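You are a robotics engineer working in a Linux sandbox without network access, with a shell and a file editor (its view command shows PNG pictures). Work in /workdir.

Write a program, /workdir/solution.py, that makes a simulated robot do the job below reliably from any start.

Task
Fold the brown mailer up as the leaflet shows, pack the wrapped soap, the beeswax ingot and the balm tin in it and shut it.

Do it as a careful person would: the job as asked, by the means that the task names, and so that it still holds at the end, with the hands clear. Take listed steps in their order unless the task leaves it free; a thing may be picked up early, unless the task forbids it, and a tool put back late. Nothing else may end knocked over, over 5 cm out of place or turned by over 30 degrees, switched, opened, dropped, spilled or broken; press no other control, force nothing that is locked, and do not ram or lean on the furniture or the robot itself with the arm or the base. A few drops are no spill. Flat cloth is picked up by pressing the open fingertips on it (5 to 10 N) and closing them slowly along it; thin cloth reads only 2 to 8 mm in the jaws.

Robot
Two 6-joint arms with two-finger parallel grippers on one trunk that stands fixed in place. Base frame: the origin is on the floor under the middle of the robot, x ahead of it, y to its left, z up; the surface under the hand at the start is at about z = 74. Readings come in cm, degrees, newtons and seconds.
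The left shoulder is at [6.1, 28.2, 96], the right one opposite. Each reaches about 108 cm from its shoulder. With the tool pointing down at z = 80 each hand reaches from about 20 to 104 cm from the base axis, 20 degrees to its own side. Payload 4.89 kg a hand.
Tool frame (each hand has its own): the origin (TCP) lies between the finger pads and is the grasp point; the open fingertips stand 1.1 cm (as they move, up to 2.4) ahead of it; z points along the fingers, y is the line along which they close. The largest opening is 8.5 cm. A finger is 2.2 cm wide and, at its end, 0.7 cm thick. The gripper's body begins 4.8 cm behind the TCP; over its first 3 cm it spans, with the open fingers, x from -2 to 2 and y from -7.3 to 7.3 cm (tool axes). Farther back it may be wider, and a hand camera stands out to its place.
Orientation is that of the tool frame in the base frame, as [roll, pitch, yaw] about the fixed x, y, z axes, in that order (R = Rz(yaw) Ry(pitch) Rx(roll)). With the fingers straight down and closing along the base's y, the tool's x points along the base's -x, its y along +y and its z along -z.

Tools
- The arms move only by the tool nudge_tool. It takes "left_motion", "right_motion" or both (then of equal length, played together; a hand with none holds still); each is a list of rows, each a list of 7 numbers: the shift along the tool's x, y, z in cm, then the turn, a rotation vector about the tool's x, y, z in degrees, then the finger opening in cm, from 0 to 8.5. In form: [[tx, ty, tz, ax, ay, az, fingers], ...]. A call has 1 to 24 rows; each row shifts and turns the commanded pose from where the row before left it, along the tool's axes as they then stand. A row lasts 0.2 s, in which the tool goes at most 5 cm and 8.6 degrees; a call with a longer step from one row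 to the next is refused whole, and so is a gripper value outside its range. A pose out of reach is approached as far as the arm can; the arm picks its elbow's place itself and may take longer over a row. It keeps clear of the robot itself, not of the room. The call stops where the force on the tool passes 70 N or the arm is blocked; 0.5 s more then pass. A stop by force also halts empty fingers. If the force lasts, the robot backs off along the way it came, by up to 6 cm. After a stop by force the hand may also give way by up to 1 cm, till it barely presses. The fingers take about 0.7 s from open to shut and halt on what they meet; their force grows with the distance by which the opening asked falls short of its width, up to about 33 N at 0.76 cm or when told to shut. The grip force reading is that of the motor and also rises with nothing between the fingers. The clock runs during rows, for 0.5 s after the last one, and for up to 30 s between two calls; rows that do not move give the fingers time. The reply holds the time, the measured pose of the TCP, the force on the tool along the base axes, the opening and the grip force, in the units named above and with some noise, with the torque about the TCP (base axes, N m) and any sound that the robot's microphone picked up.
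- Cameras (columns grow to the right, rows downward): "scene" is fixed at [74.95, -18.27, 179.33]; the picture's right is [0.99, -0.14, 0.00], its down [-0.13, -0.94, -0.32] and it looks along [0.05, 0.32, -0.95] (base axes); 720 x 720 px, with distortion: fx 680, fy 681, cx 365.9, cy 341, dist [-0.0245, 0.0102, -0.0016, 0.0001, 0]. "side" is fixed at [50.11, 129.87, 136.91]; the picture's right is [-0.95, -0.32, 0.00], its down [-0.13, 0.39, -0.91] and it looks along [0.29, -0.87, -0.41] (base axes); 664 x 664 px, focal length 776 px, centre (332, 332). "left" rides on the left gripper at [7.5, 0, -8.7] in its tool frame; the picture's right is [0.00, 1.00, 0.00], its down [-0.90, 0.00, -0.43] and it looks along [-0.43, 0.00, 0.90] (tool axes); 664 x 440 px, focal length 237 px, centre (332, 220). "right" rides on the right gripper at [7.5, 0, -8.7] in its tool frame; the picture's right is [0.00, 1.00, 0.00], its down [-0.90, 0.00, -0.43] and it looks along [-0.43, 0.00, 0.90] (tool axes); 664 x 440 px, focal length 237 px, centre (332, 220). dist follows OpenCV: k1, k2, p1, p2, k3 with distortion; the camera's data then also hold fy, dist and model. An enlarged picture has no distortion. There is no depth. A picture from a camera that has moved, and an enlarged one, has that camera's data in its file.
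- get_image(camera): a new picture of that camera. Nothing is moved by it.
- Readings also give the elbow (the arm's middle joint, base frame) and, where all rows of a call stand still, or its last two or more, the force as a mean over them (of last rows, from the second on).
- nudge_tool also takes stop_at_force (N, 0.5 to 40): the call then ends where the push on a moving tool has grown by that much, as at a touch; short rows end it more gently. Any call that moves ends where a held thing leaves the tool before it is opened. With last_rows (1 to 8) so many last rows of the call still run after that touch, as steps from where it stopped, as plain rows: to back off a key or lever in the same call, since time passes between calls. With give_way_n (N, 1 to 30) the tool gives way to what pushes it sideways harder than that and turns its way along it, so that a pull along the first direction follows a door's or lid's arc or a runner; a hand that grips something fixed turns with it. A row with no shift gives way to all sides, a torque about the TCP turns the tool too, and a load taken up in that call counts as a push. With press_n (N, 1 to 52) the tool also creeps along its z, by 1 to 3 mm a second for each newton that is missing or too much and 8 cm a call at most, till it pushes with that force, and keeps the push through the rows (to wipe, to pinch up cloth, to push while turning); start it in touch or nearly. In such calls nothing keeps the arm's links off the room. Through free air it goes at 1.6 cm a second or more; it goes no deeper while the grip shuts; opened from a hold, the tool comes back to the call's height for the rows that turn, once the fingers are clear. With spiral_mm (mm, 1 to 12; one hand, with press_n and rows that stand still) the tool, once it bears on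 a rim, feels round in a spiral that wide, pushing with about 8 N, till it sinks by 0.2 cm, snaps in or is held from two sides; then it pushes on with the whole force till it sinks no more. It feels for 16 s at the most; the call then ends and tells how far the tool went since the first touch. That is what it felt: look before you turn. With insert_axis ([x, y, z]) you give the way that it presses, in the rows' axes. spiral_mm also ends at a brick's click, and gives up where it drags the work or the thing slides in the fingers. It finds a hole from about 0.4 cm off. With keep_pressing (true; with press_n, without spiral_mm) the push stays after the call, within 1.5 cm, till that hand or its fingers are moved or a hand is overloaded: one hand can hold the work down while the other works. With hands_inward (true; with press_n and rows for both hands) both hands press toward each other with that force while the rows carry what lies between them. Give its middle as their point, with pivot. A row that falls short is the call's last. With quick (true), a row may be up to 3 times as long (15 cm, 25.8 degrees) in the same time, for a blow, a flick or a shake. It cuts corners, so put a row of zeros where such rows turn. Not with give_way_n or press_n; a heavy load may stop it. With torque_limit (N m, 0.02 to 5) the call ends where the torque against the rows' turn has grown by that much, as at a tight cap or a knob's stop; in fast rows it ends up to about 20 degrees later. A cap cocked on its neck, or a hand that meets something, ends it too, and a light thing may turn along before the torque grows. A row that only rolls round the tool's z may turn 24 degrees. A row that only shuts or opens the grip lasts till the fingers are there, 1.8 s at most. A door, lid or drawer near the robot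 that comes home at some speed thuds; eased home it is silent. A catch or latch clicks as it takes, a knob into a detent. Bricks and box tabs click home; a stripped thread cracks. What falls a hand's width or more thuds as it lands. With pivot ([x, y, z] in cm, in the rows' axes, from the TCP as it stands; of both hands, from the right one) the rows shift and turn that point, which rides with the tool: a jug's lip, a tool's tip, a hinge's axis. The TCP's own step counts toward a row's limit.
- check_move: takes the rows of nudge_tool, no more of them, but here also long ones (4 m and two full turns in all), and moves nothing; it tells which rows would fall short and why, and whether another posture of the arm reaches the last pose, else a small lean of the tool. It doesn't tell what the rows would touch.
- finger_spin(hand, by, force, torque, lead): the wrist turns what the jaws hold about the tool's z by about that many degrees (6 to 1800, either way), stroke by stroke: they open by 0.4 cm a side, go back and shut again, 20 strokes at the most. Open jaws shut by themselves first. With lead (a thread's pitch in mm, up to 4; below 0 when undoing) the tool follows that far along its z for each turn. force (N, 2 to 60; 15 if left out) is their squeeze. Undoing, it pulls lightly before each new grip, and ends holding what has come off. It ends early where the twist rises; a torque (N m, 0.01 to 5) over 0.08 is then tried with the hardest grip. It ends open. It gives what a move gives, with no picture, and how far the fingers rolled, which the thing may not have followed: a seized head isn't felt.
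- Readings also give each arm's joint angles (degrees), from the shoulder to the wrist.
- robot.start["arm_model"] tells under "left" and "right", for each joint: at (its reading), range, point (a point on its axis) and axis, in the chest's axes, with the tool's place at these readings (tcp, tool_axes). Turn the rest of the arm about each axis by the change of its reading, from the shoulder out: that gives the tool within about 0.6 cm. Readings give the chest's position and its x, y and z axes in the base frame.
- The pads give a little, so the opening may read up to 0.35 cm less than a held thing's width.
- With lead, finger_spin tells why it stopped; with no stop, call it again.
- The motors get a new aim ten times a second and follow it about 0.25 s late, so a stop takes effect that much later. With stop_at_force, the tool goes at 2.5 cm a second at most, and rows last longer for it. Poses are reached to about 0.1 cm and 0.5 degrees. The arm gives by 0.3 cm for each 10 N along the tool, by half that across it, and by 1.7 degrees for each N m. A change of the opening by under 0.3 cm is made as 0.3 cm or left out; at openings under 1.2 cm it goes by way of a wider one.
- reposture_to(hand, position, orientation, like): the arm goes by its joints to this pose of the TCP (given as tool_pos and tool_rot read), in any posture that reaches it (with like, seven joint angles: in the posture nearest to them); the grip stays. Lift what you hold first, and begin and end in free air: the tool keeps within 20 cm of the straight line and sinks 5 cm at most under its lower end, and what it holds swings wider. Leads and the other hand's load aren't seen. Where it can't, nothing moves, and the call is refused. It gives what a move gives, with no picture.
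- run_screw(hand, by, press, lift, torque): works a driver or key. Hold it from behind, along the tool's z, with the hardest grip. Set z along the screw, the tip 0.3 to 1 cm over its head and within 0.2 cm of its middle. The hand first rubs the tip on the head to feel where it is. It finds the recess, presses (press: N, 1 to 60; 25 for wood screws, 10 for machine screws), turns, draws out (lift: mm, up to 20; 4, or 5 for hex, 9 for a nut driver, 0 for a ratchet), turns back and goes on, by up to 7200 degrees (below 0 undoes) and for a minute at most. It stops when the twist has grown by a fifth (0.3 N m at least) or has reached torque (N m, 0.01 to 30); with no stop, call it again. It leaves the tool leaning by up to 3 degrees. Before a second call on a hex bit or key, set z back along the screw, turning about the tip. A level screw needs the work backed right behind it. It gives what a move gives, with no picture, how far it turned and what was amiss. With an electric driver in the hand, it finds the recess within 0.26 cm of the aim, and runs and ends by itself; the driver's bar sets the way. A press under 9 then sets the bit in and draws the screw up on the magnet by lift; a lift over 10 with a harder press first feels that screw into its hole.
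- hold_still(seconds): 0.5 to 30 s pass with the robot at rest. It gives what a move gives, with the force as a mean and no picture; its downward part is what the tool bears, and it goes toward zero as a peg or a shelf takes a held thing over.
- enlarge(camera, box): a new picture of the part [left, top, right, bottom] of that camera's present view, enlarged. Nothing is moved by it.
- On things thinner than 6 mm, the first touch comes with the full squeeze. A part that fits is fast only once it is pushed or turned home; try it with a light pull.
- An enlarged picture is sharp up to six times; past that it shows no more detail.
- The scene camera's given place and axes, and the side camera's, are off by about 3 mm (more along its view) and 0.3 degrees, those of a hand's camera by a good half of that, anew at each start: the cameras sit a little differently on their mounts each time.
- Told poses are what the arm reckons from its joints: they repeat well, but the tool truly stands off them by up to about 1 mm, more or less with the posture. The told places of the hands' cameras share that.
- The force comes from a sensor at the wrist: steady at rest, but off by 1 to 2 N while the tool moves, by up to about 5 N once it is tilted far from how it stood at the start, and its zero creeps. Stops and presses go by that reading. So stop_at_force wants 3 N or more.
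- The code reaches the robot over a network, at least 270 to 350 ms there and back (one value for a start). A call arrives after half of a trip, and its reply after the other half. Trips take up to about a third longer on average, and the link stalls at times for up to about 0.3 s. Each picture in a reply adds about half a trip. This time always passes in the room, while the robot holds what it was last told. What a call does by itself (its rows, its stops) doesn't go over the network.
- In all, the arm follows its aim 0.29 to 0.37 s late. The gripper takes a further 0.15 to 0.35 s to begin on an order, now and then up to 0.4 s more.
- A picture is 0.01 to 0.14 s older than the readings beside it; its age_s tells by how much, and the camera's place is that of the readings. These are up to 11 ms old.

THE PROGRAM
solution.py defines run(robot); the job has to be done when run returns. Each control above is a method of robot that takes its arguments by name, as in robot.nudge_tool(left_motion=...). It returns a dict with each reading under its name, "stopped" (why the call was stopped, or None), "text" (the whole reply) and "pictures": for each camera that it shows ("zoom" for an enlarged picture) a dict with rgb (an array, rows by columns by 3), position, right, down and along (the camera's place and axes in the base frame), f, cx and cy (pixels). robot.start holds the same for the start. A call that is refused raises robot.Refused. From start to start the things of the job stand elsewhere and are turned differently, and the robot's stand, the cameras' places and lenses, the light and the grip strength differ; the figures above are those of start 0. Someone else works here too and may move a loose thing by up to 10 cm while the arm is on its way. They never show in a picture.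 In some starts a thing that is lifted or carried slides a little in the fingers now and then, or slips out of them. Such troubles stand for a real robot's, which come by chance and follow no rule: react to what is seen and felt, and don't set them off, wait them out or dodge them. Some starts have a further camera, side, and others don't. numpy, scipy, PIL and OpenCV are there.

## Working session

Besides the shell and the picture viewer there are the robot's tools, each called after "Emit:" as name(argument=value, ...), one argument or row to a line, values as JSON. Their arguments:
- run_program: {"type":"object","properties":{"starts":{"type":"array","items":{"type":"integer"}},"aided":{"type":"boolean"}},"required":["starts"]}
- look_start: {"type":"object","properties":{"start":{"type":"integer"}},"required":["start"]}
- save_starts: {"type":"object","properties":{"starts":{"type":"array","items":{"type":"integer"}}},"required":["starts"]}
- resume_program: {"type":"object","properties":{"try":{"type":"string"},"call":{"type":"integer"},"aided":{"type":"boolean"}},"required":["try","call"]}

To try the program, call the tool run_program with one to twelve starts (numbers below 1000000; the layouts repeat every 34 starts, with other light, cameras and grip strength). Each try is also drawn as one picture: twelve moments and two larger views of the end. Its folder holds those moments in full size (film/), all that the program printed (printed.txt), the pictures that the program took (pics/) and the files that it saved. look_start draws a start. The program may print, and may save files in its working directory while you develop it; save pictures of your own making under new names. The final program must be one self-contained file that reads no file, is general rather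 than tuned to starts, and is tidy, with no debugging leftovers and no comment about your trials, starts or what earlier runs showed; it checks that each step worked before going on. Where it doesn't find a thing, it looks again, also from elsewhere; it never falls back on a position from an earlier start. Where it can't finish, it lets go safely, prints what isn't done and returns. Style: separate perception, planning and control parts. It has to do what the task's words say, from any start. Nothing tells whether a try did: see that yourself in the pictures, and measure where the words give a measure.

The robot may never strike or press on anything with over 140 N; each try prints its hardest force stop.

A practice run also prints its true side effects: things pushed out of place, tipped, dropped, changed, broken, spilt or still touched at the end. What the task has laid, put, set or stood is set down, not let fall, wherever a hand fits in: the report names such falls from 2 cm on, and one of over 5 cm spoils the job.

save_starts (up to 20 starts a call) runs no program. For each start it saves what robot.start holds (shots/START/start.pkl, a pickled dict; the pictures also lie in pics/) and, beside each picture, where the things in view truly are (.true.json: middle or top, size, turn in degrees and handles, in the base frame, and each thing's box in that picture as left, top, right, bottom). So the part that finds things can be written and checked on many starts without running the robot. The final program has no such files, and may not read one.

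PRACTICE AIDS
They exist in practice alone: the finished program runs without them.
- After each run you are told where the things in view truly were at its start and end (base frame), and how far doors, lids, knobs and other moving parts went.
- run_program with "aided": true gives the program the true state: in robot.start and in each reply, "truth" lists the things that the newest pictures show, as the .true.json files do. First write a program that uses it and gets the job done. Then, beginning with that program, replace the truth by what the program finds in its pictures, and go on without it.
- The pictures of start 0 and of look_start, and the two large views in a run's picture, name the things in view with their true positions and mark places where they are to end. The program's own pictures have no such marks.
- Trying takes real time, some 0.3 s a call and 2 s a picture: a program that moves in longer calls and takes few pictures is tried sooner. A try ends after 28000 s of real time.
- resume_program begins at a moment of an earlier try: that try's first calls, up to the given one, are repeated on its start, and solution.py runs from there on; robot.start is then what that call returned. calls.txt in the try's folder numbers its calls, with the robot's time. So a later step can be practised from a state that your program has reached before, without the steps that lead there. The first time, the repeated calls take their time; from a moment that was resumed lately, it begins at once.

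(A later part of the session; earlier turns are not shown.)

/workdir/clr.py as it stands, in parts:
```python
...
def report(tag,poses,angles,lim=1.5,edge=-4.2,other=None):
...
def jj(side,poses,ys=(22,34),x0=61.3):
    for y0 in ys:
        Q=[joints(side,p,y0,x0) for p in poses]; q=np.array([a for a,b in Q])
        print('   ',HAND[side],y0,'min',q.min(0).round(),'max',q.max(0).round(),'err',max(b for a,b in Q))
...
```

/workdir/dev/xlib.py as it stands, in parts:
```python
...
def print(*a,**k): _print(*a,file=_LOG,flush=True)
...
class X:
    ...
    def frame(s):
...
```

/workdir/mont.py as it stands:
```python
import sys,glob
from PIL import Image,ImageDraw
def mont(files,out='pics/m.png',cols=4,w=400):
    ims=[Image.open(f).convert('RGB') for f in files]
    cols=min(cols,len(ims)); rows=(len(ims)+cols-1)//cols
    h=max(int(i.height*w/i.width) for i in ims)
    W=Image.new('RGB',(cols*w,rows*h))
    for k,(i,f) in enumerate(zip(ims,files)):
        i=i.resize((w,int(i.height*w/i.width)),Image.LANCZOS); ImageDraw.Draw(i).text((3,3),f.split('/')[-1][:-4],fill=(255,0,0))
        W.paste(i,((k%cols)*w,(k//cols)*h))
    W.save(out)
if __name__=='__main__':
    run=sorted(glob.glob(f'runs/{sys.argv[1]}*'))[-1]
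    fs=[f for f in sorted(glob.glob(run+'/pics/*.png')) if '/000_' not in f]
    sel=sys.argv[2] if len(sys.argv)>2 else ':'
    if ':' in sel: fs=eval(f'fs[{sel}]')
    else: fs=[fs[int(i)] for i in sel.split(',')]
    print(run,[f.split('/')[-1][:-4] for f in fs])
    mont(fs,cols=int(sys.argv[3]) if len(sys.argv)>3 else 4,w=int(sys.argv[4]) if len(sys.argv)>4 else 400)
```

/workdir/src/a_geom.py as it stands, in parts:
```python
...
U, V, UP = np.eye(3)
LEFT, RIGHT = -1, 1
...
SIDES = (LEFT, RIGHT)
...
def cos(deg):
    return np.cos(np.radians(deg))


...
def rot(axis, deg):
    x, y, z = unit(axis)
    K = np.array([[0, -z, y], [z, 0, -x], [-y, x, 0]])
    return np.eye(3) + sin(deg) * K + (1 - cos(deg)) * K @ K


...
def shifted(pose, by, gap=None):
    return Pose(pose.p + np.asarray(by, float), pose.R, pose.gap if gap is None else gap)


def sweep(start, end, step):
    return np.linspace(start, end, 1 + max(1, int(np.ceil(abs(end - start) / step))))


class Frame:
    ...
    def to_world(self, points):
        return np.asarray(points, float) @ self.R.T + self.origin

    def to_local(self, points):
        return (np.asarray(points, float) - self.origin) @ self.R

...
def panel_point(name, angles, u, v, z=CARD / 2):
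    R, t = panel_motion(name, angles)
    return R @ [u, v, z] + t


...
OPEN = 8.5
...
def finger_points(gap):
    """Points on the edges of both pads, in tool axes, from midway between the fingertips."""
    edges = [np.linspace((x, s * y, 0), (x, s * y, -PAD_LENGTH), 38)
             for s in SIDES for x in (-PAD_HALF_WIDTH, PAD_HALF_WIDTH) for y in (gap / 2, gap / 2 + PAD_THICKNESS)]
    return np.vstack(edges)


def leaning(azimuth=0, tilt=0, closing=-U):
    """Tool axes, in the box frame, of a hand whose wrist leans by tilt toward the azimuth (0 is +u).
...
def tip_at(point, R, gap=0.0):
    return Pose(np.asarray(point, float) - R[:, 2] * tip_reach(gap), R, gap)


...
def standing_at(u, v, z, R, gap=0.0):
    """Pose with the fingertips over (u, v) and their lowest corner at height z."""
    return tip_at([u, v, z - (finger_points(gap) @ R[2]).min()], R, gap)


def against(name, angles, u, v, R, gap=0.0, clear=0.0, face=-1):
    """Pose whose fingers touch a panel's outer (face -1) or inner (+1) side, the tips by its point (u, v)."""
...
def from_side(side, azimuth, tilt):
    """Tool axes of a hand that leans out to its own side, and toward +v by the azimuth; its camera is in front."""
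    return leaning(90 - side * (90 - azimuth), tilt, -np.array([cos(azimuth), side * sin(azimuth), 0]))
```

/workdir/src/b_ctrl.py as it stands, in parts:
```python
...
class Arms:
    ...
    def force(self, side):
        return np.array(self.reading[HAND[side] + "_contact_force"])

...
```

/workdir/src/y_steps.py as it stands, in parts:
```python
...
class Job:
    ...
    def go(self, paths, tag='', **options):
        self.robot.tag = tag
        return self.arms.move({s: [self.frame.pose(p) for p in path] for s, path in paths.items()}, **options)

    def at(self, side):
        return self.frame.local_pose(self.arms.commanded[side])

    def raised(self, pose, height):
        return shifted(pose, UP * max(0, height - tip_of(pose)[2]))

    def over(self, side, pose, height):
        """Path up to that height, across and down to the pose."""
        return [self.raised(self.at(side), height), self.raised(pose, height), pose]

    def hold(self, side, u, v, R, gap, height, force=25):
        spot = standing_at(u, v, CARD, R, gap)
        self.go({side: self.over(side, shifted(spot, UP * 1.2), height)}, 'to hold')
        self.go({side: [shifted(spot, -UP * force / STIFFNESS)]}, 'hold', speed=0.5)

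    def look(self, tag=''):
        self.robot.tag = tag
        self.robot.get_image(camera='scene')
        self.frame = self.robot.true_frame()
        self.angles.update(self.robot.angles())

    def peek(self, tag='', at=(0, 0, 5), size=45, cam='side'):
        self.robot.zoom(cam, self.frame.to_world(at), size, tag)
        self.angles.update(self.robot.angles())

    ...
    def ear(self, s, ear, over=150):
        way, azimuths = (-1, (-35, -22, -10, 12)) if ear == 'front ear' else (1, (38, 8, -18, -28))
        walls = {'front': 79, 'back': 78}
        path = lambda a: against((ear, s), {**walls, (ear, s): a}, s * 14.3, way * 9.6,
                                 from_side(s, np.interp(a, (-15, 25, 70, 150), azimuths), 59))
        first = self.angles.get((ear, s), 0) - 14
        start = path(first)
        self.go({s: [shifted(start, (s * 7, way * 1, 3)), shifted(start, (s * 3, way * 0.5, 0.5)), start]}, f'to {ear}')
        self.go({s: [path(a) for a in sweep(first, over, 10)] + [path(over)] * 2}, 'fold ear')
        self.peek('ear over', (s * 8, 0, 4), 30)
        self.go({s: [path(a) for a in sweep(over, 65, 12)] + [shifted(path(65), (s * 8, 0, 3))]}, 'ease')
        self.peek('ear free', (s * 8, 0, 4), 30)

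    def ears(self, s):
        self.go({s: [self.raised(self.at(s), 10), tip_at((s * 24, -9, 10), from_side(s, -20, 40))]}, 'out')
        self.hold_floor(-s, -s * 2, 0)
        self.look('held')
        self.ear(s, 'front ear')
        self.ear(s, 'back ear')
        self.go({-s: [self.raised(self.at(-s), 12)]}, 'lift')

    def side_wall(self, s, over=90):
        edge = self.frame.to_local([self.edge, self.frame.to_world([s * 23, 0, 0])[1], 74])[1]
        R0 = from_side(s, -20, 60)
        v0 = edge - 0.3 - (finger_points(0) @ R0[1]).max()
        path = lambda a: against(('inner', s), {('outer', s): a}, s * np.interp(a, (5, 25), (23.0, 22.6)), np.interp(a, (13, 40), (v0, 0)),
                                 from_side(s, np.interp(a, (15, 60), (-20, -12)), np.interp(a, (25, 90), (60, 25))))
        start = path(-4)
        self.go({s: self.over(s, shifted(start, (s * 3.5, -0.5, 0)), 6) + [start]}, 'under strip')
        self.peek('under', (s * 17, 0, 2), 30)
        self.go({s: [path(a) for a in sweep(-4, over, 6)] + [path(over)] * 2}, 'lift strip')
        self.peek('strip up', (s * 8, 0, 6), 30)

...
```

View /workdir/pics/m.png

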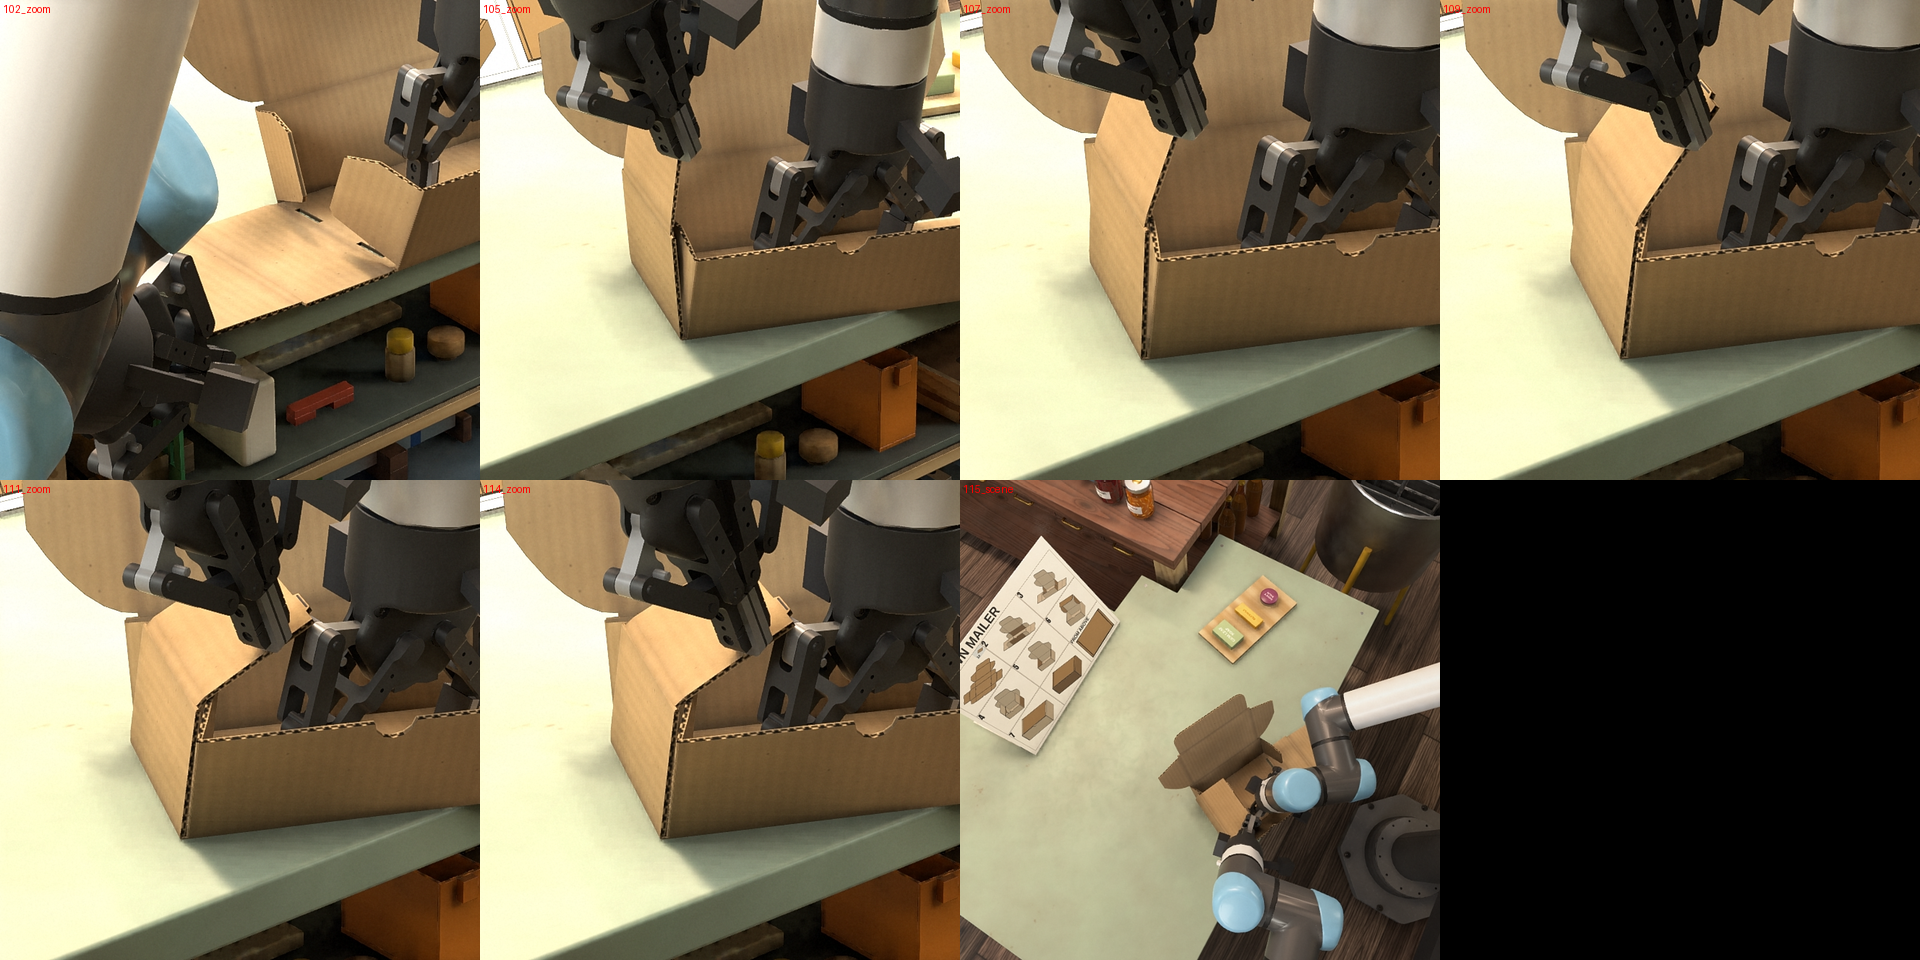

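```bash
cd /workdir && python3 - <<'E'
s=open('src/y_steps.py').read()
i=s.index('    def side_wall')
s=s[:i]+'''    def side_wall(self, s):
        edge = self.frame.to_local([self.edge, self.frame.to_world([s * 23, 0, 0])[1], 74])[1]
        v0 = edge - 0.3 - (finger_points(0) @ from_side(s, -20, 60)[1]).max()
        path = lambda a: lifting(s, a, v0)
        start = path(-4)
        self.go({s: self.over(s, shifted(start, (s * 3.5, -0.5, 0)), 6) + [start]}, 'under strip')
        self.go({s: [path(a) for a in sweep(-4, 84, 6)]}, 'lift strip')
        self.peek('strip up', (s * 8, 0, 6), 30)


def lifting(s, a, v0):
    return against(('inner', s), {('outer', s): a}, s * np.interp(a, (5, 25), (23.0, 22.6)), v0 + np.interp(a, (13, 30), (0, 0.6)),
                   from_side(s, np.interp(a, (25, 80), (-20, -12)), np.interp(a, (25, 84), (60, 28))))


def rolling(s, b):
    """Open hand whose inner finger has turned the inner wall by b while the other comes down outside."""
    angles = {('outer', s): np.interp(b, (-10, 20, 90, 135), (86, 96, 96, 90)), ('top', s): np.clip(b, 0, 90), ('inner', s): max(b - 90, 0)}
    finger = panel_point(('inner', s), angles, s * np.interp(b, (90, 150), (22.6, 22.0)), 0, -0.33)
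    tilt = np.interp(b, (0, 60, 100, 140), (25, 18, 12, 0))
    R = rot(U, 10) @ from_side(s, 0, tilt)
    outward = -s * R[:, 1]
    outside = np.interp(b, (90, 110, 140), (13.5, 12.5, 10.5))
    gap = np.clip((outside - s * finger[0] - 0.33) / cos(tilt), 0, OPEN) if b > 90 else OPEN
    return tip_at(finger + outward * (0.33 + gap / 2), R, gap)


def diagonal(s):
    return leaning(0, 0, rot(UP, s * 45) @ -U)
'''
open('src/y_steps.py','w').write(s)
E
cat > /tmp/side.py <<'E'
exec(open('/workdir/clr.py').read())
exec(open('/workdir/src/y_steps.py').read())
for walls in (68,86):
  base={'front':walls,'back':walls,**{(e,s):90 for e in ('front ear','back ear') for s in SIDES}}
  for s in (LEFT,):
    H=standing_at(-s*3.5,0,.3,diagonal(-s),5); print(H.R[:,0])
    an=sweep(-4,84,8); A=[{**base,('outer',s):a} for a in an]; P=[lifting(s,a,-5.3) for a in an]
    report(f'{s} lift',P,A,other=H,lim=2,edge=-3.7); jj(s,P[::3],x0=60.7)
    for lo,hi in ((-10,90),(90,180)):
        an=sweep(lo,hi,10); A=[{**base,('outer',s):np.interp(b, (-10, 20, 90, 135), (86, 96, 96, 90)),('top',s):np.clip(b,0,90),('inner',s):max(b-90,0),('outer',-s):90,('top',-s):90,('inner',-s):90} for b in an]; P=[rolling(s,b) for b in an]
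        report(f'{s} roll',P,A,other=H,lim=2,edge=-3.7); jj(s,P[::3],x0=60.7); print([round(p.gap,1) for p in P])
        report('holder',[H]*len(A),A,lim=2)
E
python3 /tmp/side.py
```

```text
[ 0.7 -0.7  0. ]
-1 lift pad-Linner -0.1@3; link-Linner 0.2@0; pad-table 0.4@0; link-table 0.8@0; body-table 1.7@0
    left 22 min [-47.  13. 124. 118.  39. -45.] max [-30.  40. 125. 126.  55. -20.] err 0.0
    left 34 min [-55.  16. 110. 102.  45. -55.] max [-42.  43. 117. 114.  58. -34.] err 0.0
-1 roll pad-Linner -0.0@0; link-Linner 0.6@0; hand-other 1.0@10
    left 22 min [-22.  18. 120. 137.  63. -25.] max [-10.  23. 122. 152.  74. -10.] err 0.0
    left 34 min [-34.  19. 114. 128.  64. -38.] max [-23.  22. 121. 146.  72. -24.] err 0.0
[8.5, 8.5, 8.5, 8.5, 8.5, 8.5, 8.5, 8.5, 8.5, 8.5, 8.5]
holder pad-floor -0.0@0; pad-table 0.3@0; link-Rinner 1.0@0; link-Linner 1.1@8; body-Linner 1.2@8; link-Rtop 1.3@0; link-Rback ear 1.4@0; conn-Linner 1.6@6; link-Router 1.7@0
-1 roll pad-Linner -0.1@6; pad-Louter 0.0@6; pad-Ltop 0.1@6; link-Linner 0.1@9; link-Louter 0.2@8; link-Ltop 0.3@8; pad-Lfront ear 0.4@9; pad-Lback ear 0.4@9; link-Lfront ear 0.5@8; hand-other 0.9@5; link-Lback ear 1.8@8
    left 22 min [ -9.  24. 121. 153.  75.  -9.] max [ -3.  26. 122. 157.  90.  -3.] err 0.0
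    left 34 min [-23.  23. 122. 148.  74. -23.] max [-17.  25. 123. 158.  87. -16.] err 0.0
[8.5, np.float64(8.4), np.float64(7.4), np.float64(6.2), np.float64(4.9), np.float64(3.7), np.float64(3.0), np.float64(2.4), np.float64(1.7), np.float64(1.0)]
holder pad-floor -0.0@0; pad-table 0.3@0; link-Rinner 1.0@0; link-Linner 1.3@0; link-Rtop 1.3@0; link-Rback ear 1.4@0; link-Router 1.7@0
[ 0.7 -0.7  0. ]
-1 lift pad-Linner -0.1@3; link-Linner 0.2@0; pad-table 0.4@0; link-table 0.8@0; body-table 1.7@0
    left 22 min [-47.  13. 124. 118.  39. -45.] max [-30.  40. 125. 126.  55. -20.] err 0.0
    left 34 min [-55.  16. 110. 102.  45. -55.] max [-42.  43. 117. 114.  58. -34.] err 0.0
-1 roll pad-Linner -0.0@0; link-Linner 0.6@0; hand-other 1.0@10
    left 22 min [-22.  18. 120. 137.  63. -25.] max [-10.  23. 122. 152.  74. -10.] err 0.0
    left 34 min [-34.  19. 114. 128.  64. -38.] max [-23.  22. 121. 146.  72. -24.] err 0.0
[8.5, 8.5, 8.5, 8.5, 8.5, 8.5, 8.5, 8.5, 8.5, 8.5, 8.5]
holder pad-floor -0.0@0; pad-table 0.3@0; link-Rinner 1.0@0; link-Linner 1.1@8; body-Linner 1.2@8; link-Rtop 1.3@0; conn-lid 1.4@0; link-Rback ear 1.4@0; link-lid 1.5@0; conn-Linner 1.6@6; link-front 1.7@0; link-back 1.7@0; link-Router 1.7@0; body-lid 1.8@0
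-1 roll pad-Linner -0.1@6; pad-Louter 0.0@6; pad-Ltop 0.1@6; link-Linner 0.1@9; link-Louter 0.2@8; link-Ltop 0.3@8; pad-Lfront ear 0.3@6; pad-Lback ear 0.3@6; link-Lfront ear 0.7@9; hand-other 0.9@5; link-Lback ear 1.0@8
    left 22 min [ -9.  24. 121. 153.  75.  -9.] max [ -3.  26. 122. 157.  90.  -3.] err 0.0
    left 34 min [-23.  23. 122. 148.  74. -23.] max [-17.  25. 123. 158.  87. -16.] err 0.0
[8.5, np.float64(8.4), np.float64(7.4), np.float64(6.2), np.float64(4.9), np.float64(3.7), np.float64(3.0), np.float64(2.4), np.float64(1.7), np.float64(1.0)]
holder pad-floor -0.0@0; pad-table 0.3@0; link-Rinner 1.0@0; link-Linner 1.3@0; link-Rtop 1.3@0; conn-lid 1.4@0; link-Rback ear 1.4@0; link-lid 1.5@0; link-front 1.7@0; link-back 1.7@0; link-Router 1.7@0; body-lid 1.8@0
```

```bash
cd /workdir && cat > src/e12.py <<'E'
def main(j):
    r=j.robot; j.look('resume'); s=LEFT
    j.go({s: [tip_at((s * 26, -6, 12), from_side(s, -20, 40),0)]}, 'out')
    j.hold(-s,-s*3.5,0,diagonal(-s),5,12,35)
    j.side_wall(s)
    j.go({s:[rolling(s,-10)]*2},'to middle',speed=1.5)
    j.look()
    for b0,b1 in ((-10,40),(40,70),(70,95),(95,120),(120,145),(145,165),(165,180)):
        if b0==70: j.go({-s:[j.raised(j.at(-s),10),tip_at((-s*18,-3,12),leaning(),5)]},'holder away')
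        j.go({s:[rolling(s,b) for b in sweep(b0,b1,6)]+[rolling(s,b1)]*2},f'push {b1}')
        j.peek('', (s*8,0,6),24)
    j.go({s:[j.at(s)._replace(gap=0)]*4},'squeeze')
    j.peek('', (s*8,0,6),24)
    j.go({s:[j.at(s)._replace(gap=3)]*4+[shifted(j.at(s),(0,0,10),3)]},'release')
    j.peek('', (s*8,0,6),24)
    j.look()
E
./mk e12
```

```text
(no output)
```

Emit:
resume_program(
  try="018_start33",
  call=72,
  aided=true,
)

```text
start 33: the program ran to its end; ended at 205 s after 26 calls; force stops 1, the hardest at 73 N; side effects: order box left inner is still touched; picture: runs/020_start33/film.png
truly, at the start (base frame, cm): brown mailer middle [73.3, 28.8, 74.1], turned -97.0 degrees; wrapped soap middle [89.6, -13.8, 75.8], turned -15.0 degrees; brown mailer inside top [73.7, 28.8, 74.3], turned -97.0 degrees; beeswax ingot middle [87.5, -21.7, 75.7], turned -15.0 degrees; balm tin middle [85.5, -29.7, 75.7], turned -15.0 degrees; brown mailer front wall middle [63.6, 30.0, 74.1], turned to 0.0 degrees (shut 90.0, open 0.0); brown mailer right front ear middle [62.2, 17.2, 74.1], turned to -0.0 degrees (shut 90.0, open 0.0); brown mailer right outer wall middle [71.7, 15.2, 74.1], turned to 0.0 degrees (shut 90.0, open 0.0); brown mailer right wall top middle [71.3, 11.5, 74.1], turned to 0.0 degrees (shut 90.0, open 0.0); brown mailer back wall middle [83.0, 27.7, 74.1], turned to -0.0 degrees (shut 90.0, open 0.0); brown mailer right inner wall middle [70.8, 7.8, 74.1], turned to 0.0 degrees (shut 90.0, open 0.0); brown mailer left front ear middle [65.2, 42.8, 74.1], turned to -0.0 degrees (shut 90.0, open 0.0); brown mailer right back ear middle [81.4, 14.9, 74.1], turned to 0.0 degrees (shut 90.0, open 0.0); brown mailer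 left outer wall middle [74.9, 42.5, 74.1], turned to 0.0 degrees (shut 90.0, open 0.0); brown mailer left wall top middle [75.3, 46.2, 74.1], turned to 0.0 degrees (shut 90.0, open 0.0); brown mailer left back ear middle [84.4, 40.5, 74.1], turned to 0.0 degrees (shut 90.0, open 0.0)
truly, at the end (base frame, cm): brown mailer middle [69.4, 21.1, 74.5], turned -135.0 degrees; wrapped soap middle [89.6, -13.8, 75.8], turned -15.0 degrees; brown mailer inside top [69.6, 20.8, 74.6], turned -135.0 degrees; beeswax ingot middle [87.5, -21.7, 75.7], turned -15.0 degrees; balm tin middle [85.5, -29.7, 75.7], turned -15.0 degrees; brown mailer left front ear middle [71.3, 31.3, 78.2], turned to 118.8 degrees (shut 90.0, open 0.0); brown mailer front wall middle [63.6, 26.8, 77.1], turned to 63.1 degrees (shut 90.0, open 0.0); brown mailer left inner wall middle [72.8, 25.1, 81.1], turned to 72.9 degrees (shut 90.0, open 0.0); brown mailer left wall top middle [75.3, 27.6, 81.4], turned to 15.1 degrees (shut 90.0, open 0.0); brown mailer left outer wall middle [76.0, 28.1, 77.8], turned to 102.1 degrees (shut 90.0, open 0.0); brown mailer right inner wall middle [54.5, 6.1, 74.6], turned to 0.2 degrees (shut 90.0, open 0.0); brown mailer right lid wing middle [69.6, 4.4, 86.7], turned to 0.0 degrees (shut 90.0, open 0.0); brown mailer right back ear middle [65.5, 9.8, 78.9], turned to 74.9 degrees (shut 90.0, open 0.0); brown mailer right wall top middle [57.1, 8.7, 74.6], turned to -0.4 degrees (shut 90.0, open 0.0); brown mailer left back ear middle [79.2, 23.2, 78.7], turned to 122.6 degrees (shut 90.0, open 0.0); brown mailer right front ear middle [57.8, 17.4, 78.4], turned to 75.3 degrees (shut 90.0, open 0.0)
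truly, parts that move: brown mailer front wall turns from 90 (shut) to 0 (open) degrees: 0 at the start, 0 to 68 on the way, 63.1 at the end; brown mailer right front ear turns from 90 (shut) to 0 (open) degrees: -0 at the start, -0 to 76 on the way, 75.3 at the end; brown mailer right outer wall turns from 90 (shut) to 0 (open) degrees: 0 at the start, 0 to 0.4 on the way, 0.4 at the end; brown mailer right wall top turns from 90 (shut) to 0 (open) degrees: 0 at the start, -0.7 to 0 on the way, -0.4 at the end; brown mailer back wall turns from 90 (shut) to 0 (open) degrees: -0 at the start, -0 to 68.5 on the way, 62.4 at the end; brown mailer right inner wall turns from 90 (shut) to 0 (open) degrees: 0 at the start, 0 to 0.6 on the way, 0.2 at the end; brown mailer left front ear turns from 90 (shut) to 0 (open) degrees: -0 at the start, -0 to 119.7 on the way, 118.8 at the end; brown mailer right back ear turns from 90 (shut) to 0 (open) degrees: 0 at the start, 0 to 75.6 on the way, 74.9 at the end
FAIL the arm was stopped: stopped in row 4 (left hand): the force on the tool passed its limit at 73 N (the readings are from after the stop); the commanded pose is now the measured one
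```

```bash
cd /workdir && ./lg 020 +5 230 ; python3 mont.py 020 -12: 4 480
```

```text
/workdir/runs/020_start33
[5] under strip t=170.3 | l [-22.86 -6.46 -2.14] F[0.3 0.7 0.6] g0.0 p-47 | r [ 3.53 -0.03 0.18] F[ 4.8 -6.1 26.9] g5.12 p38
[6] lift strip t=174.4 | l [-12.04 -5.98 12.42] F[-0.7 -3.1 -1.9] g0.0 p-22 | r [3.41 0.15 0.16] F[ 1. -1. 25.3] g5.12 p38
[7] LOOK side ([62.2, 22.2, 74.1], -92.0, 0) Linner=4.4 front=67.8 back=67.9 Rfear=76.0 Rbear=75.6 Ltop=5.4 Lfear=85.7 Louter=81.0 Lbear=85.7
[8] strip up LOOK side ([62.2, 22.2, 74.1], -92.0, 0) Linner=4.4 front=67.8 back=67.9 Rfear=76.0 Rbear=75.6 Ltop=5.3 Lfear=85.7 Louter=81.0 Lbear=85.7
[9] to middle t=178.3 | l [-15.88 0.23 10.84] F[-2.2 -6.7 4.8] g8.51 p-22 | r [3.44 0.38 0.04] F[-0.5 6. 20.3] g5.29 p38
[10] LOOK scene ([64.6, 22.2, 74.1], -109.0, 0) front=67.7 Rfear=75.6 Linner=7.7 Lfear=87.3 Rbear=75.2 Ltop=8.3 back=67.0 Louter=84.7 Lbear=87.2
[11] push 40 t=182.5 | l [-10.4 0.16 9.8 ] F[-4.8 -6.2 3.1] g8.51 p-12 | r [ 4.34 -1.17 -0.35] F[ 1.2 6.2 14.1] g5.43 p38
[12] LOOK side ([67.5, 20.3, 74.1], -134.0, 0) Lfear=105.4 Rfear=75.4 front=56.1 Linner=13.7 Ltop=15.3 Rbear=75.0 Louter=98.2 back=65.6 Lbear=109.6
[13] push 70 t=185.5 | l [-8.83 0.23 7.74] F[-3.9 -1.5 4.2] g8.51 p-10 | r [ 4.38 -1.14 -0.37] F[ 1.5 6.4 13.9] g5.4 p38
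[14] LOOK side ([67.7, 20.1, 74.1], -136.0, 0) Lfear=107.9 Rfear=75.4 front=55.6 Linner=47.0 Ltop=12.7 Louter=99.9 Rbear=75.0 back=63.2 Lbear=112.8
[15] holder away t=187.2 stopped in row 3 (right hand): the held thing left the tool; the commanded pose is now the measured one | r [ 4.49 -1.53 8.32] F[-0.2 -0.5 0.3] g5.01 p38
[16] t=190.1 | r [18.01 -2.95 12. ] F[ 0.3 -0.2 0.3] g5.01 p33
[17] push 95 t=192.6 | l [-8.46 0.16 6.65] F[ 6.8 -4.8 21.2] g8.57 p-9
[18] LOOK side ([67.7, 19.0, 74.2], -134.0, 0) Lfear=112.6 Ltop=9.5 Linner=64.3 front=57.5 Louter=102.0 Rbear=74.9 Rfear=75.4
[19] push 120 t=196.7 | l [-8.42 0.15 6.44] F[ 7.5 -5.1 35.6] g6.69 p-7
[20] LOOK side ([68.3, 19.5, 74.3], -134.0, 2) Lfear=116.9 Ltop=10.6 Linner=71.4 front=60.4 Louter=103.0 Rbear=74.9 Rfear=75.4
[21] push 145 t=200.4 stopped in row 8 (left hand): the held thing left the tool; the commanded pose is now the measured one | l [-8.2 0.48 6.63] F[0.8 1.3 7.7] g3.33 p-5
[22] t=202.2 | l [-8.11 0.2 6.36] F[21. -7.1 62.4] g3.64 p-4
[23] LOOK side ([69.0, 20.5, 74.4], -135.0, 3) Lfear=119.7 front=62.9 Linner=75.3 Ltop=11.8 Louter=103.5 Rbear=74.9 Lbear=123.3 Rfear=75.3
[24] push 165 t=204.1 stopped in row 4 (left hand): the force on the tool passed its limit at 73 N (the readings are from after the stop); the commanded pose is now the measured one | l [-8.22 0.41 6.46] F[-0.2 0.9 7.6] g2.27 p-5 
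FAIL the arm was stopped: stopped in row 4 (left hand): the force on the tool passed its limit at 73 N (the readings are from after the stop); the commanded pose is now the measured one clock: 204.1
left_tool_pos: [67.17, 30.19, 82.82]
left_tool_rot: [-176.6, 12.3, 160.3]
left_contact_force: [0.9, -0.1, 7.6]
left_ft_torque: [-0.17, -0.12, 0.0]
left_finger_gap: 2.27
left_gripper_force: 0.4
left_joint angles: [-4.8, 27.5, 0.0, 110.2, 147.6, 81.8, -24.1]
left_elbow: [25.69, 42.9, 133.72]
right_tool_pos: [56.02, 6.07, 88.1]
right_tool_rot: [-179.9, 0.0, 161.4]
right_contact_force: [-0.3, 0.0, 0.6]
right_ft_torque: [-0.03, -0.02, -0.01]
right_finger_gap: 5.01
right_gripper_force: 0.0
right_joint angles: [32.8, 34.1, 0.0, 84.7, 118.7, 90.0, 51.4]
right_elbow: [25.59, -28.5, 131.2]
left joints allow a turn about the tool's z of: [150.0, -190.0]
chest position: [-0.01, -0.05, 95.99]
chest axes: [[1.0, -0.0002, 0.0002], [0.0002, 1.0, 0.0006], [-0.0002, -0.0006, 1.0]]
stops so far: 1, the hardest at 73 N
stopped in row 4 (left hand): the force on the tool passed its limit at 73 N (the readings are from after the stop); the commanded pose is now the measured one
[25] LOOK scene ([69.4, 21.1, 74.5], -135.0, 3) Lfear=118.9 front=63.1 Linner=72.8 Ltop=15.1 Louter=102.3 Rbear=74.9 Lbear=122.7 Rfear=75.3
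[26] LOOK side ([69.4, 21.1, 74.5], -135.0, 3) Lfear=118.8 front=63.1 Linner=72.8 Ltop=15.1 Louter=102.2 Rbear=74.9 Lbear=122.7 Rfear=75.3
runs/020_start33 ['095_zoom', '096_scene', '103_side', '104_zoom', '107_scene', '109_zoom', '111_zoom', '116_zoom', '118_zoom', '122_zoom', '124_scene', '125_side']
```

View /workdir/pics/m.png

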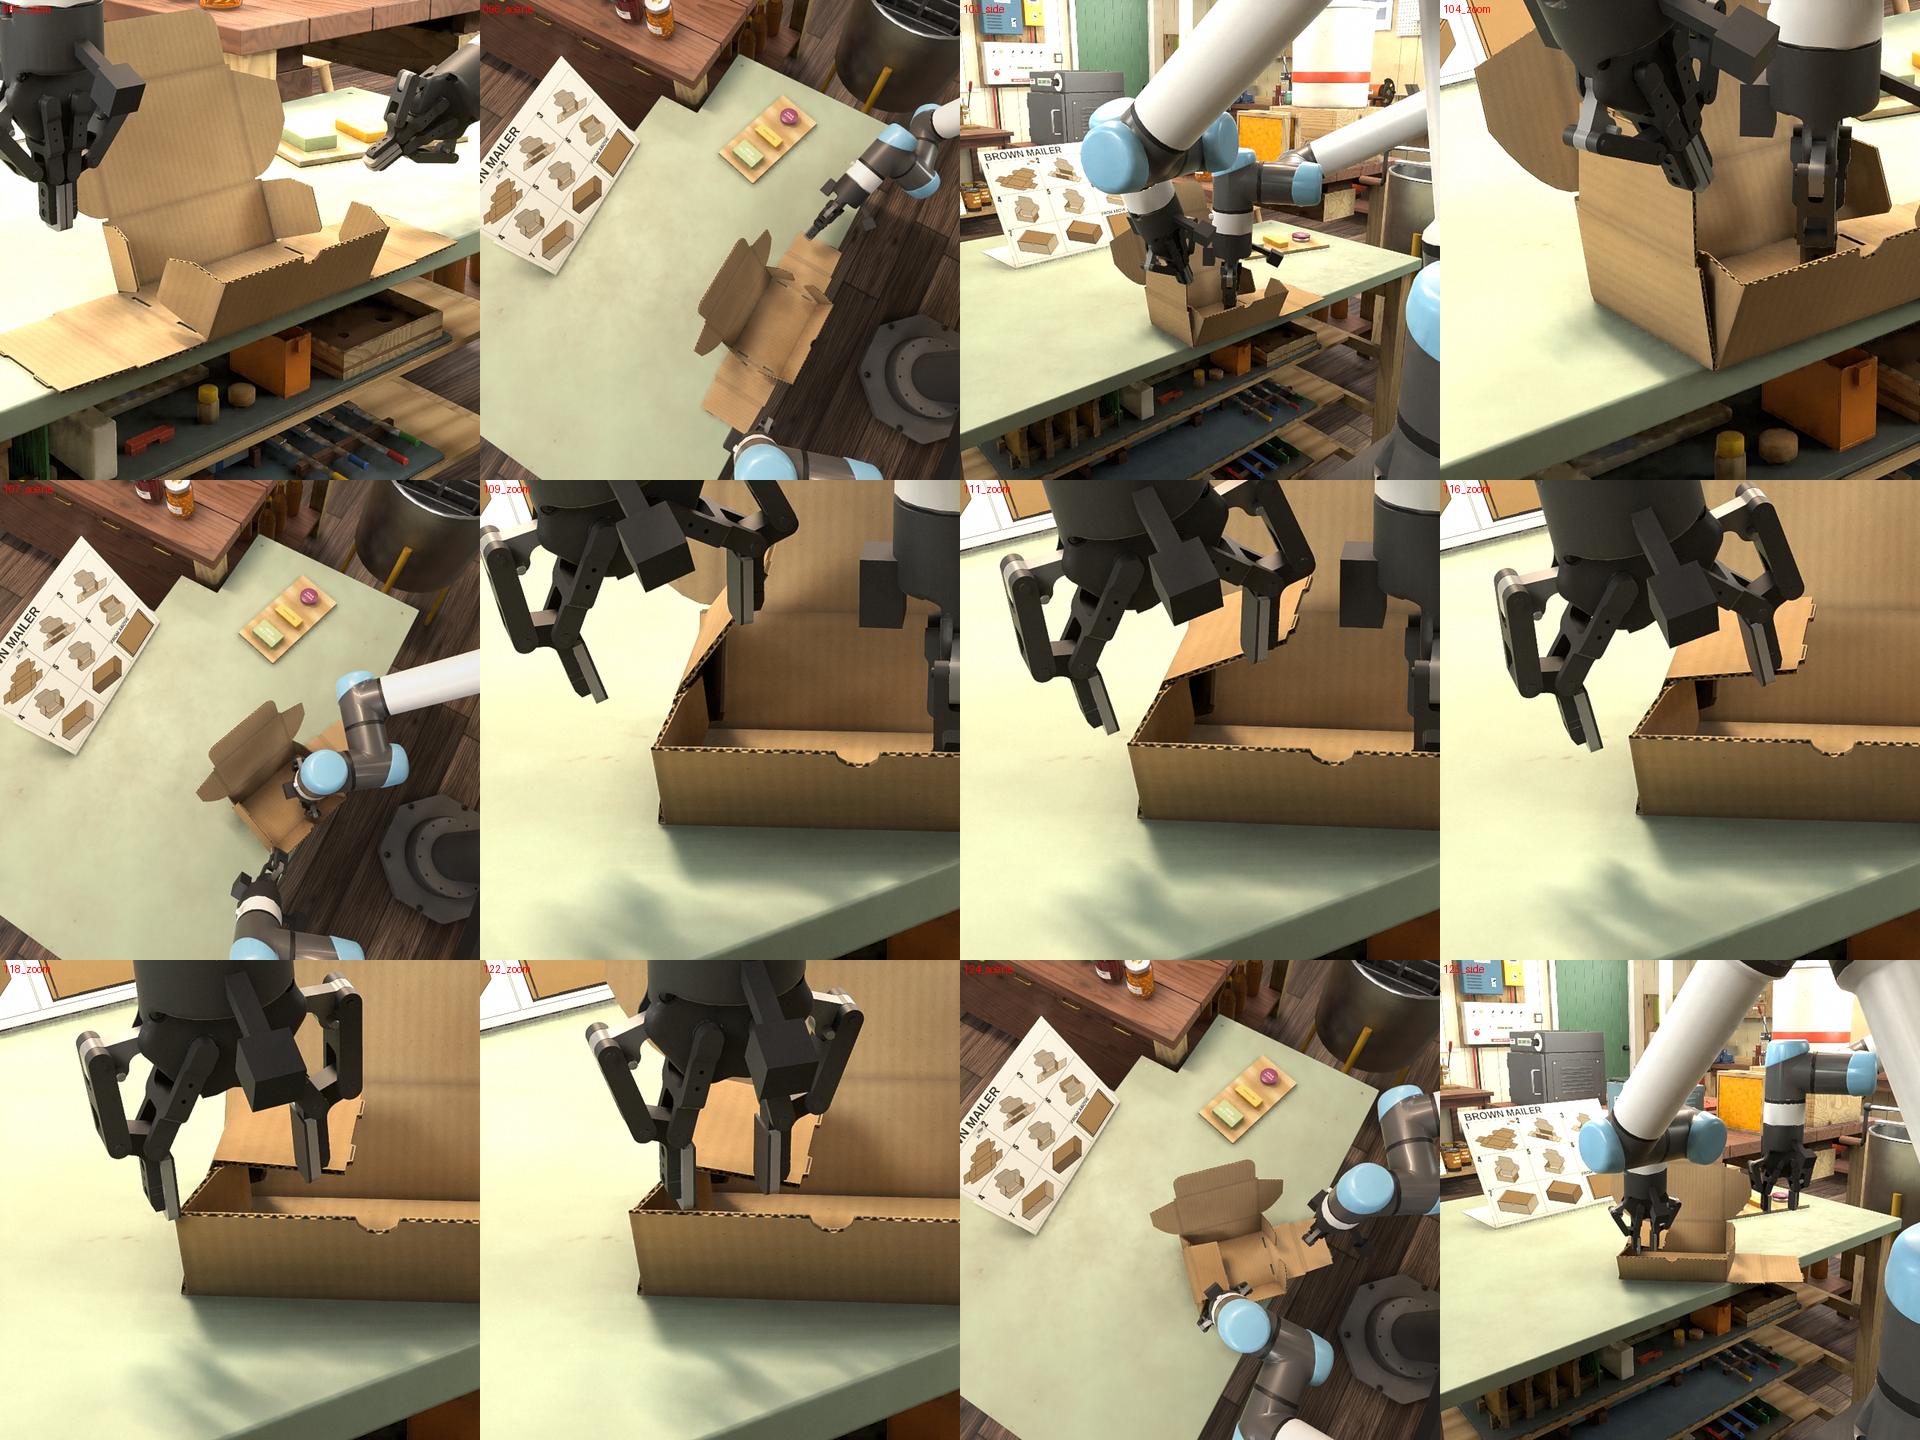

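```bash
cd /workdir && python3 - <<'E'
s=open('src/y_steps.py').read()
s=s.replace("""        self.go({s: [path(a) for a in sweep(-4, 84, 6)]}, 'lift strip')
        self.peek('strip up', (s * 8, 0, 6), 30)
""","""        self.go({s: [path(a) for a in sweep(-4, 90, 6)]}, 'lift strip')
        self.peek('strip up', (s * 8, 0, 6), 30)
        self.go({s: [path(a) for a in sweep(90, 42, 8)] + [shifted(path(42), (s * 3, 0, 0))]}, 'ease strip')
        self.look('strip free')
""")
s=s.replace("""    angles = {('outer', s): np.interp(b, (-10, 20, 90, 135), (86, 96, 96, 90)),""","""    angles = {('outer', s): np.interp(b, (-70, -10, 20, 90, 135), (26, 86, 96, 96, 90)),""")
s=s.replace("tilt = np.interp(b, (0, 60, 100, 140), (25, 18, 12, 0))","tilt = np.interp(b, (-60, 0, 60, 100, 140), (50, 25, 18, 12, 0))")
s=s.replace("""    outside = np.interp(b, (90, 110, 140), (13.5, 12.5, 10.5))
    gap = np.clip((outside - s * finger[0] - 0.33) / cos(tilt), 0, OPEN) if b > 90 else OPEN
""","""    outside = np.interp(b, (90, 110, 140), (13.5, 12.5, 10.5))
    gap = np.clip((outside - s * finger[0] - 0.33) / cos(tilt), 0, OPEN) if b > 90 else np.interp(b, (-25, 0), (0, OPEN))
""")
open('src/y_steps.py','w').write(s)
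s=open('src/e12.py').read()
s=s.replace("diagonal(-s),5,12,35)","diagonal(-s),7,12,45)")
s=s.replace("""    j.go({s:[rolling(s,-10)]*2},'to middle',speed=1.5)
    j.look()
""","""    j.go({s:[shifted(rolling(s,-60),(s*2,0,0))]+[rolling(s,b) for b in sweep(-60,-10,4)]},'to middle')
    j.peek('', (s*8,0,6),24)
""")
s=s.replace("for b0,b1 in ((-10,40),(40,70),(70,95),(95,120),(120,145),(145,165),(165,180)):","for b0,b1 in ((-10,40),(40,70),(70,95),(95,120),(120,145),(145,165),(165,180)):\n        if np.linalg.norm(j.arms.force(s))>30: break")
open('src/e12.py','w').write(s)
E
./mk e12
```

```text
(no output)
```

Emit:
resume_program(
  try="018_start33",
  call=72,
  aided=true,
)

```text
start 33: the program ran to its end; ended at 249 s after 47 calls; force stops 0; side effects: none; picture: runs/021_start33/film.png
truly, at the start (base frame, cm): brown mailer middle [73.3, 28.8, 74.1], turned -97.0 degrees; wrapped soap middle [89.6, -13.8, 75.8], turned -15.0 degrees; brown mailer inside top [73.7, 28.8, 74.3], turned -97.0 degrees; beeswax ingot middle [87.5, -21.7, 75.7], turned -15.0 degrees; balm tin middle [85.5, -29.7, 75.7], turned -15.0 degrees; brown mailer front wall middle [63.6, 30.0, 74.1], turned to 0.0 degrees (shut 90.0, open 0.0); brown mailer right front ear middle [62.2, 17.2, 74.1], turned to -0.0 degrees (shut 90.0, open 0.0); brown mailer right outer wall middle [71.7, 15.2, 74.1], turned to 0.0 degrees (shut 90.0, open 0.0); brown mailer right wall top middle [71.3, 11.5, 74.1], turned to 0.0 degrees (shut 90.0, open 0.0); brown mailer back wall middle [83.0, 27.7, 74.1], turned to -0.0 degrees (shut 90.0, open 0.0); brown mailer right inner wall middle [70.8, 7.8, 74.1], turned to 0.0 degrees (shut 90.0, open 0.0); brown mailer left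 front ear middle [65.2, 42.8, 74.1], turned to -0.0 degrees (shut 90.0, open 0.0); brown mailer right back ear middle [81.4, 14.9, 74.1], turned to 0.0 degrees (shut 90.0, open 0.0); brown mailer left outer wall middle [74.9, 42.5, 74.1], turned to 0.0 degrees (shut 90.0, open 0.0); brown mailer left wall top middle [75.3, 46.2, 74.1], turned to 0.0 degrees (shut 90.0, open 0.0); brown mailer left back ear middle [84.4, 40.5, 74.1], turned to 0.0 degrees (shut 90.0, open 0.0)
truly, at the end (base frame, cm): brown mailer middle [61.7, 21.7, 74.1], turned -91.0 degrees; wrapped soap middle [89.6, -13.8, 75.8], turned -15.0 degrees; brown mailer inside top [62.1, 21.7, 74.3], turned -91.0 degrees; beeswax ingot middle [87.5, -21.7, 75.7], turned -15.0 degrees; balm tin middle [85.5, -29.7, 75.7], turned -15.0 degrees; brown mailer left inner wall middle [62.0, 34.0, 83.1], turned to 54.7 degrees (shut 90.0, open 0.0); brown mailer left wall top middle [62.0, 35.9, 80.1], turned to 17.1 degrees (shut 90.0, open 0.0); brown mailer left lid wing middle [73.3, 33.1, 86.3], turned to 0.0 degrees (shut 90.0, open 0.0); brown mailer left back ear middle [67.0, 32.3, 78.2], turned to 75.3 degrees (shut 90.0, open 0.0); brown mailer left front ear middle [56.9, 32.4, 78.2], turned to 77.7 degrees (shut 90.0, open 0.0); brown mailer right front ear middle [56.4, 11.1, 78.2], turned to 75.5 degrees (shut 90.0, open 0.0); brown mailer left outer wall middle [62.0, 33.9, 77.0], turned to 55.6 degrees (shut 90.0, open 0.0); brown mailer right wall top middle [61.3, 4.2, 74.2], turned to -0.5 degrees (shut 90.0, open 0.0); brown mailer right back ear middle [66.5, 10.8, 78.2], turned to 75.1 degrees (shut 90.0, open 0.0); brown mailer right outer wall middle [61.3, 7.9, 74.2], turned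 to 0.4 degrees (shut 90.0, open 0.0); brown mailer right inner wall middle [61.2, 0.5, 74.2], turned to 0.5 degrees (shut 90.0, open 0.0)
truly, parts that move: brown mailer front wall turns from 90 (shut) to 0 (open) degrees: 0 at the start, 0 to 68.1 on the way, 68.1 at the end; brown mailer right front ear turns from 90 (shut) to 0 (open) degrees: -0 at the start, -0 to 76 on the way, 75.5 at the end; brown mailer right outer wall turns from 90 (shut) to 0 (open) degrees: 0 at the start, 0 to 0.4 on the way, 0.4 at the end; brown mailer right wall top turns from 90 (shut) to 0 (open) degrees: 0 at the start, -0.7 to 0 on the way, -0.5 at the end; brown mailer back wall turns from 90 (shut) to 0 (open) degrees: -0 at the start, -0 to 68.5 on the way, 68.1 at the end; brown mailer right inner wall turns from 90 (shut) to 0 (open) degrees: 0 at the start, 0 to 0.6 on the way, 0.5 at the end; brown mailer left front ear turns from 90 (shut) to 0 (open) degrees: -0 at the start, -0 to 113.5 on the way, 77.7 at the end; brown mailer right back ear turns from 90 (shut) to 0 (open) degrees: 0 at the start, 0 to 75.6 on the way, 75.1 at the end
```

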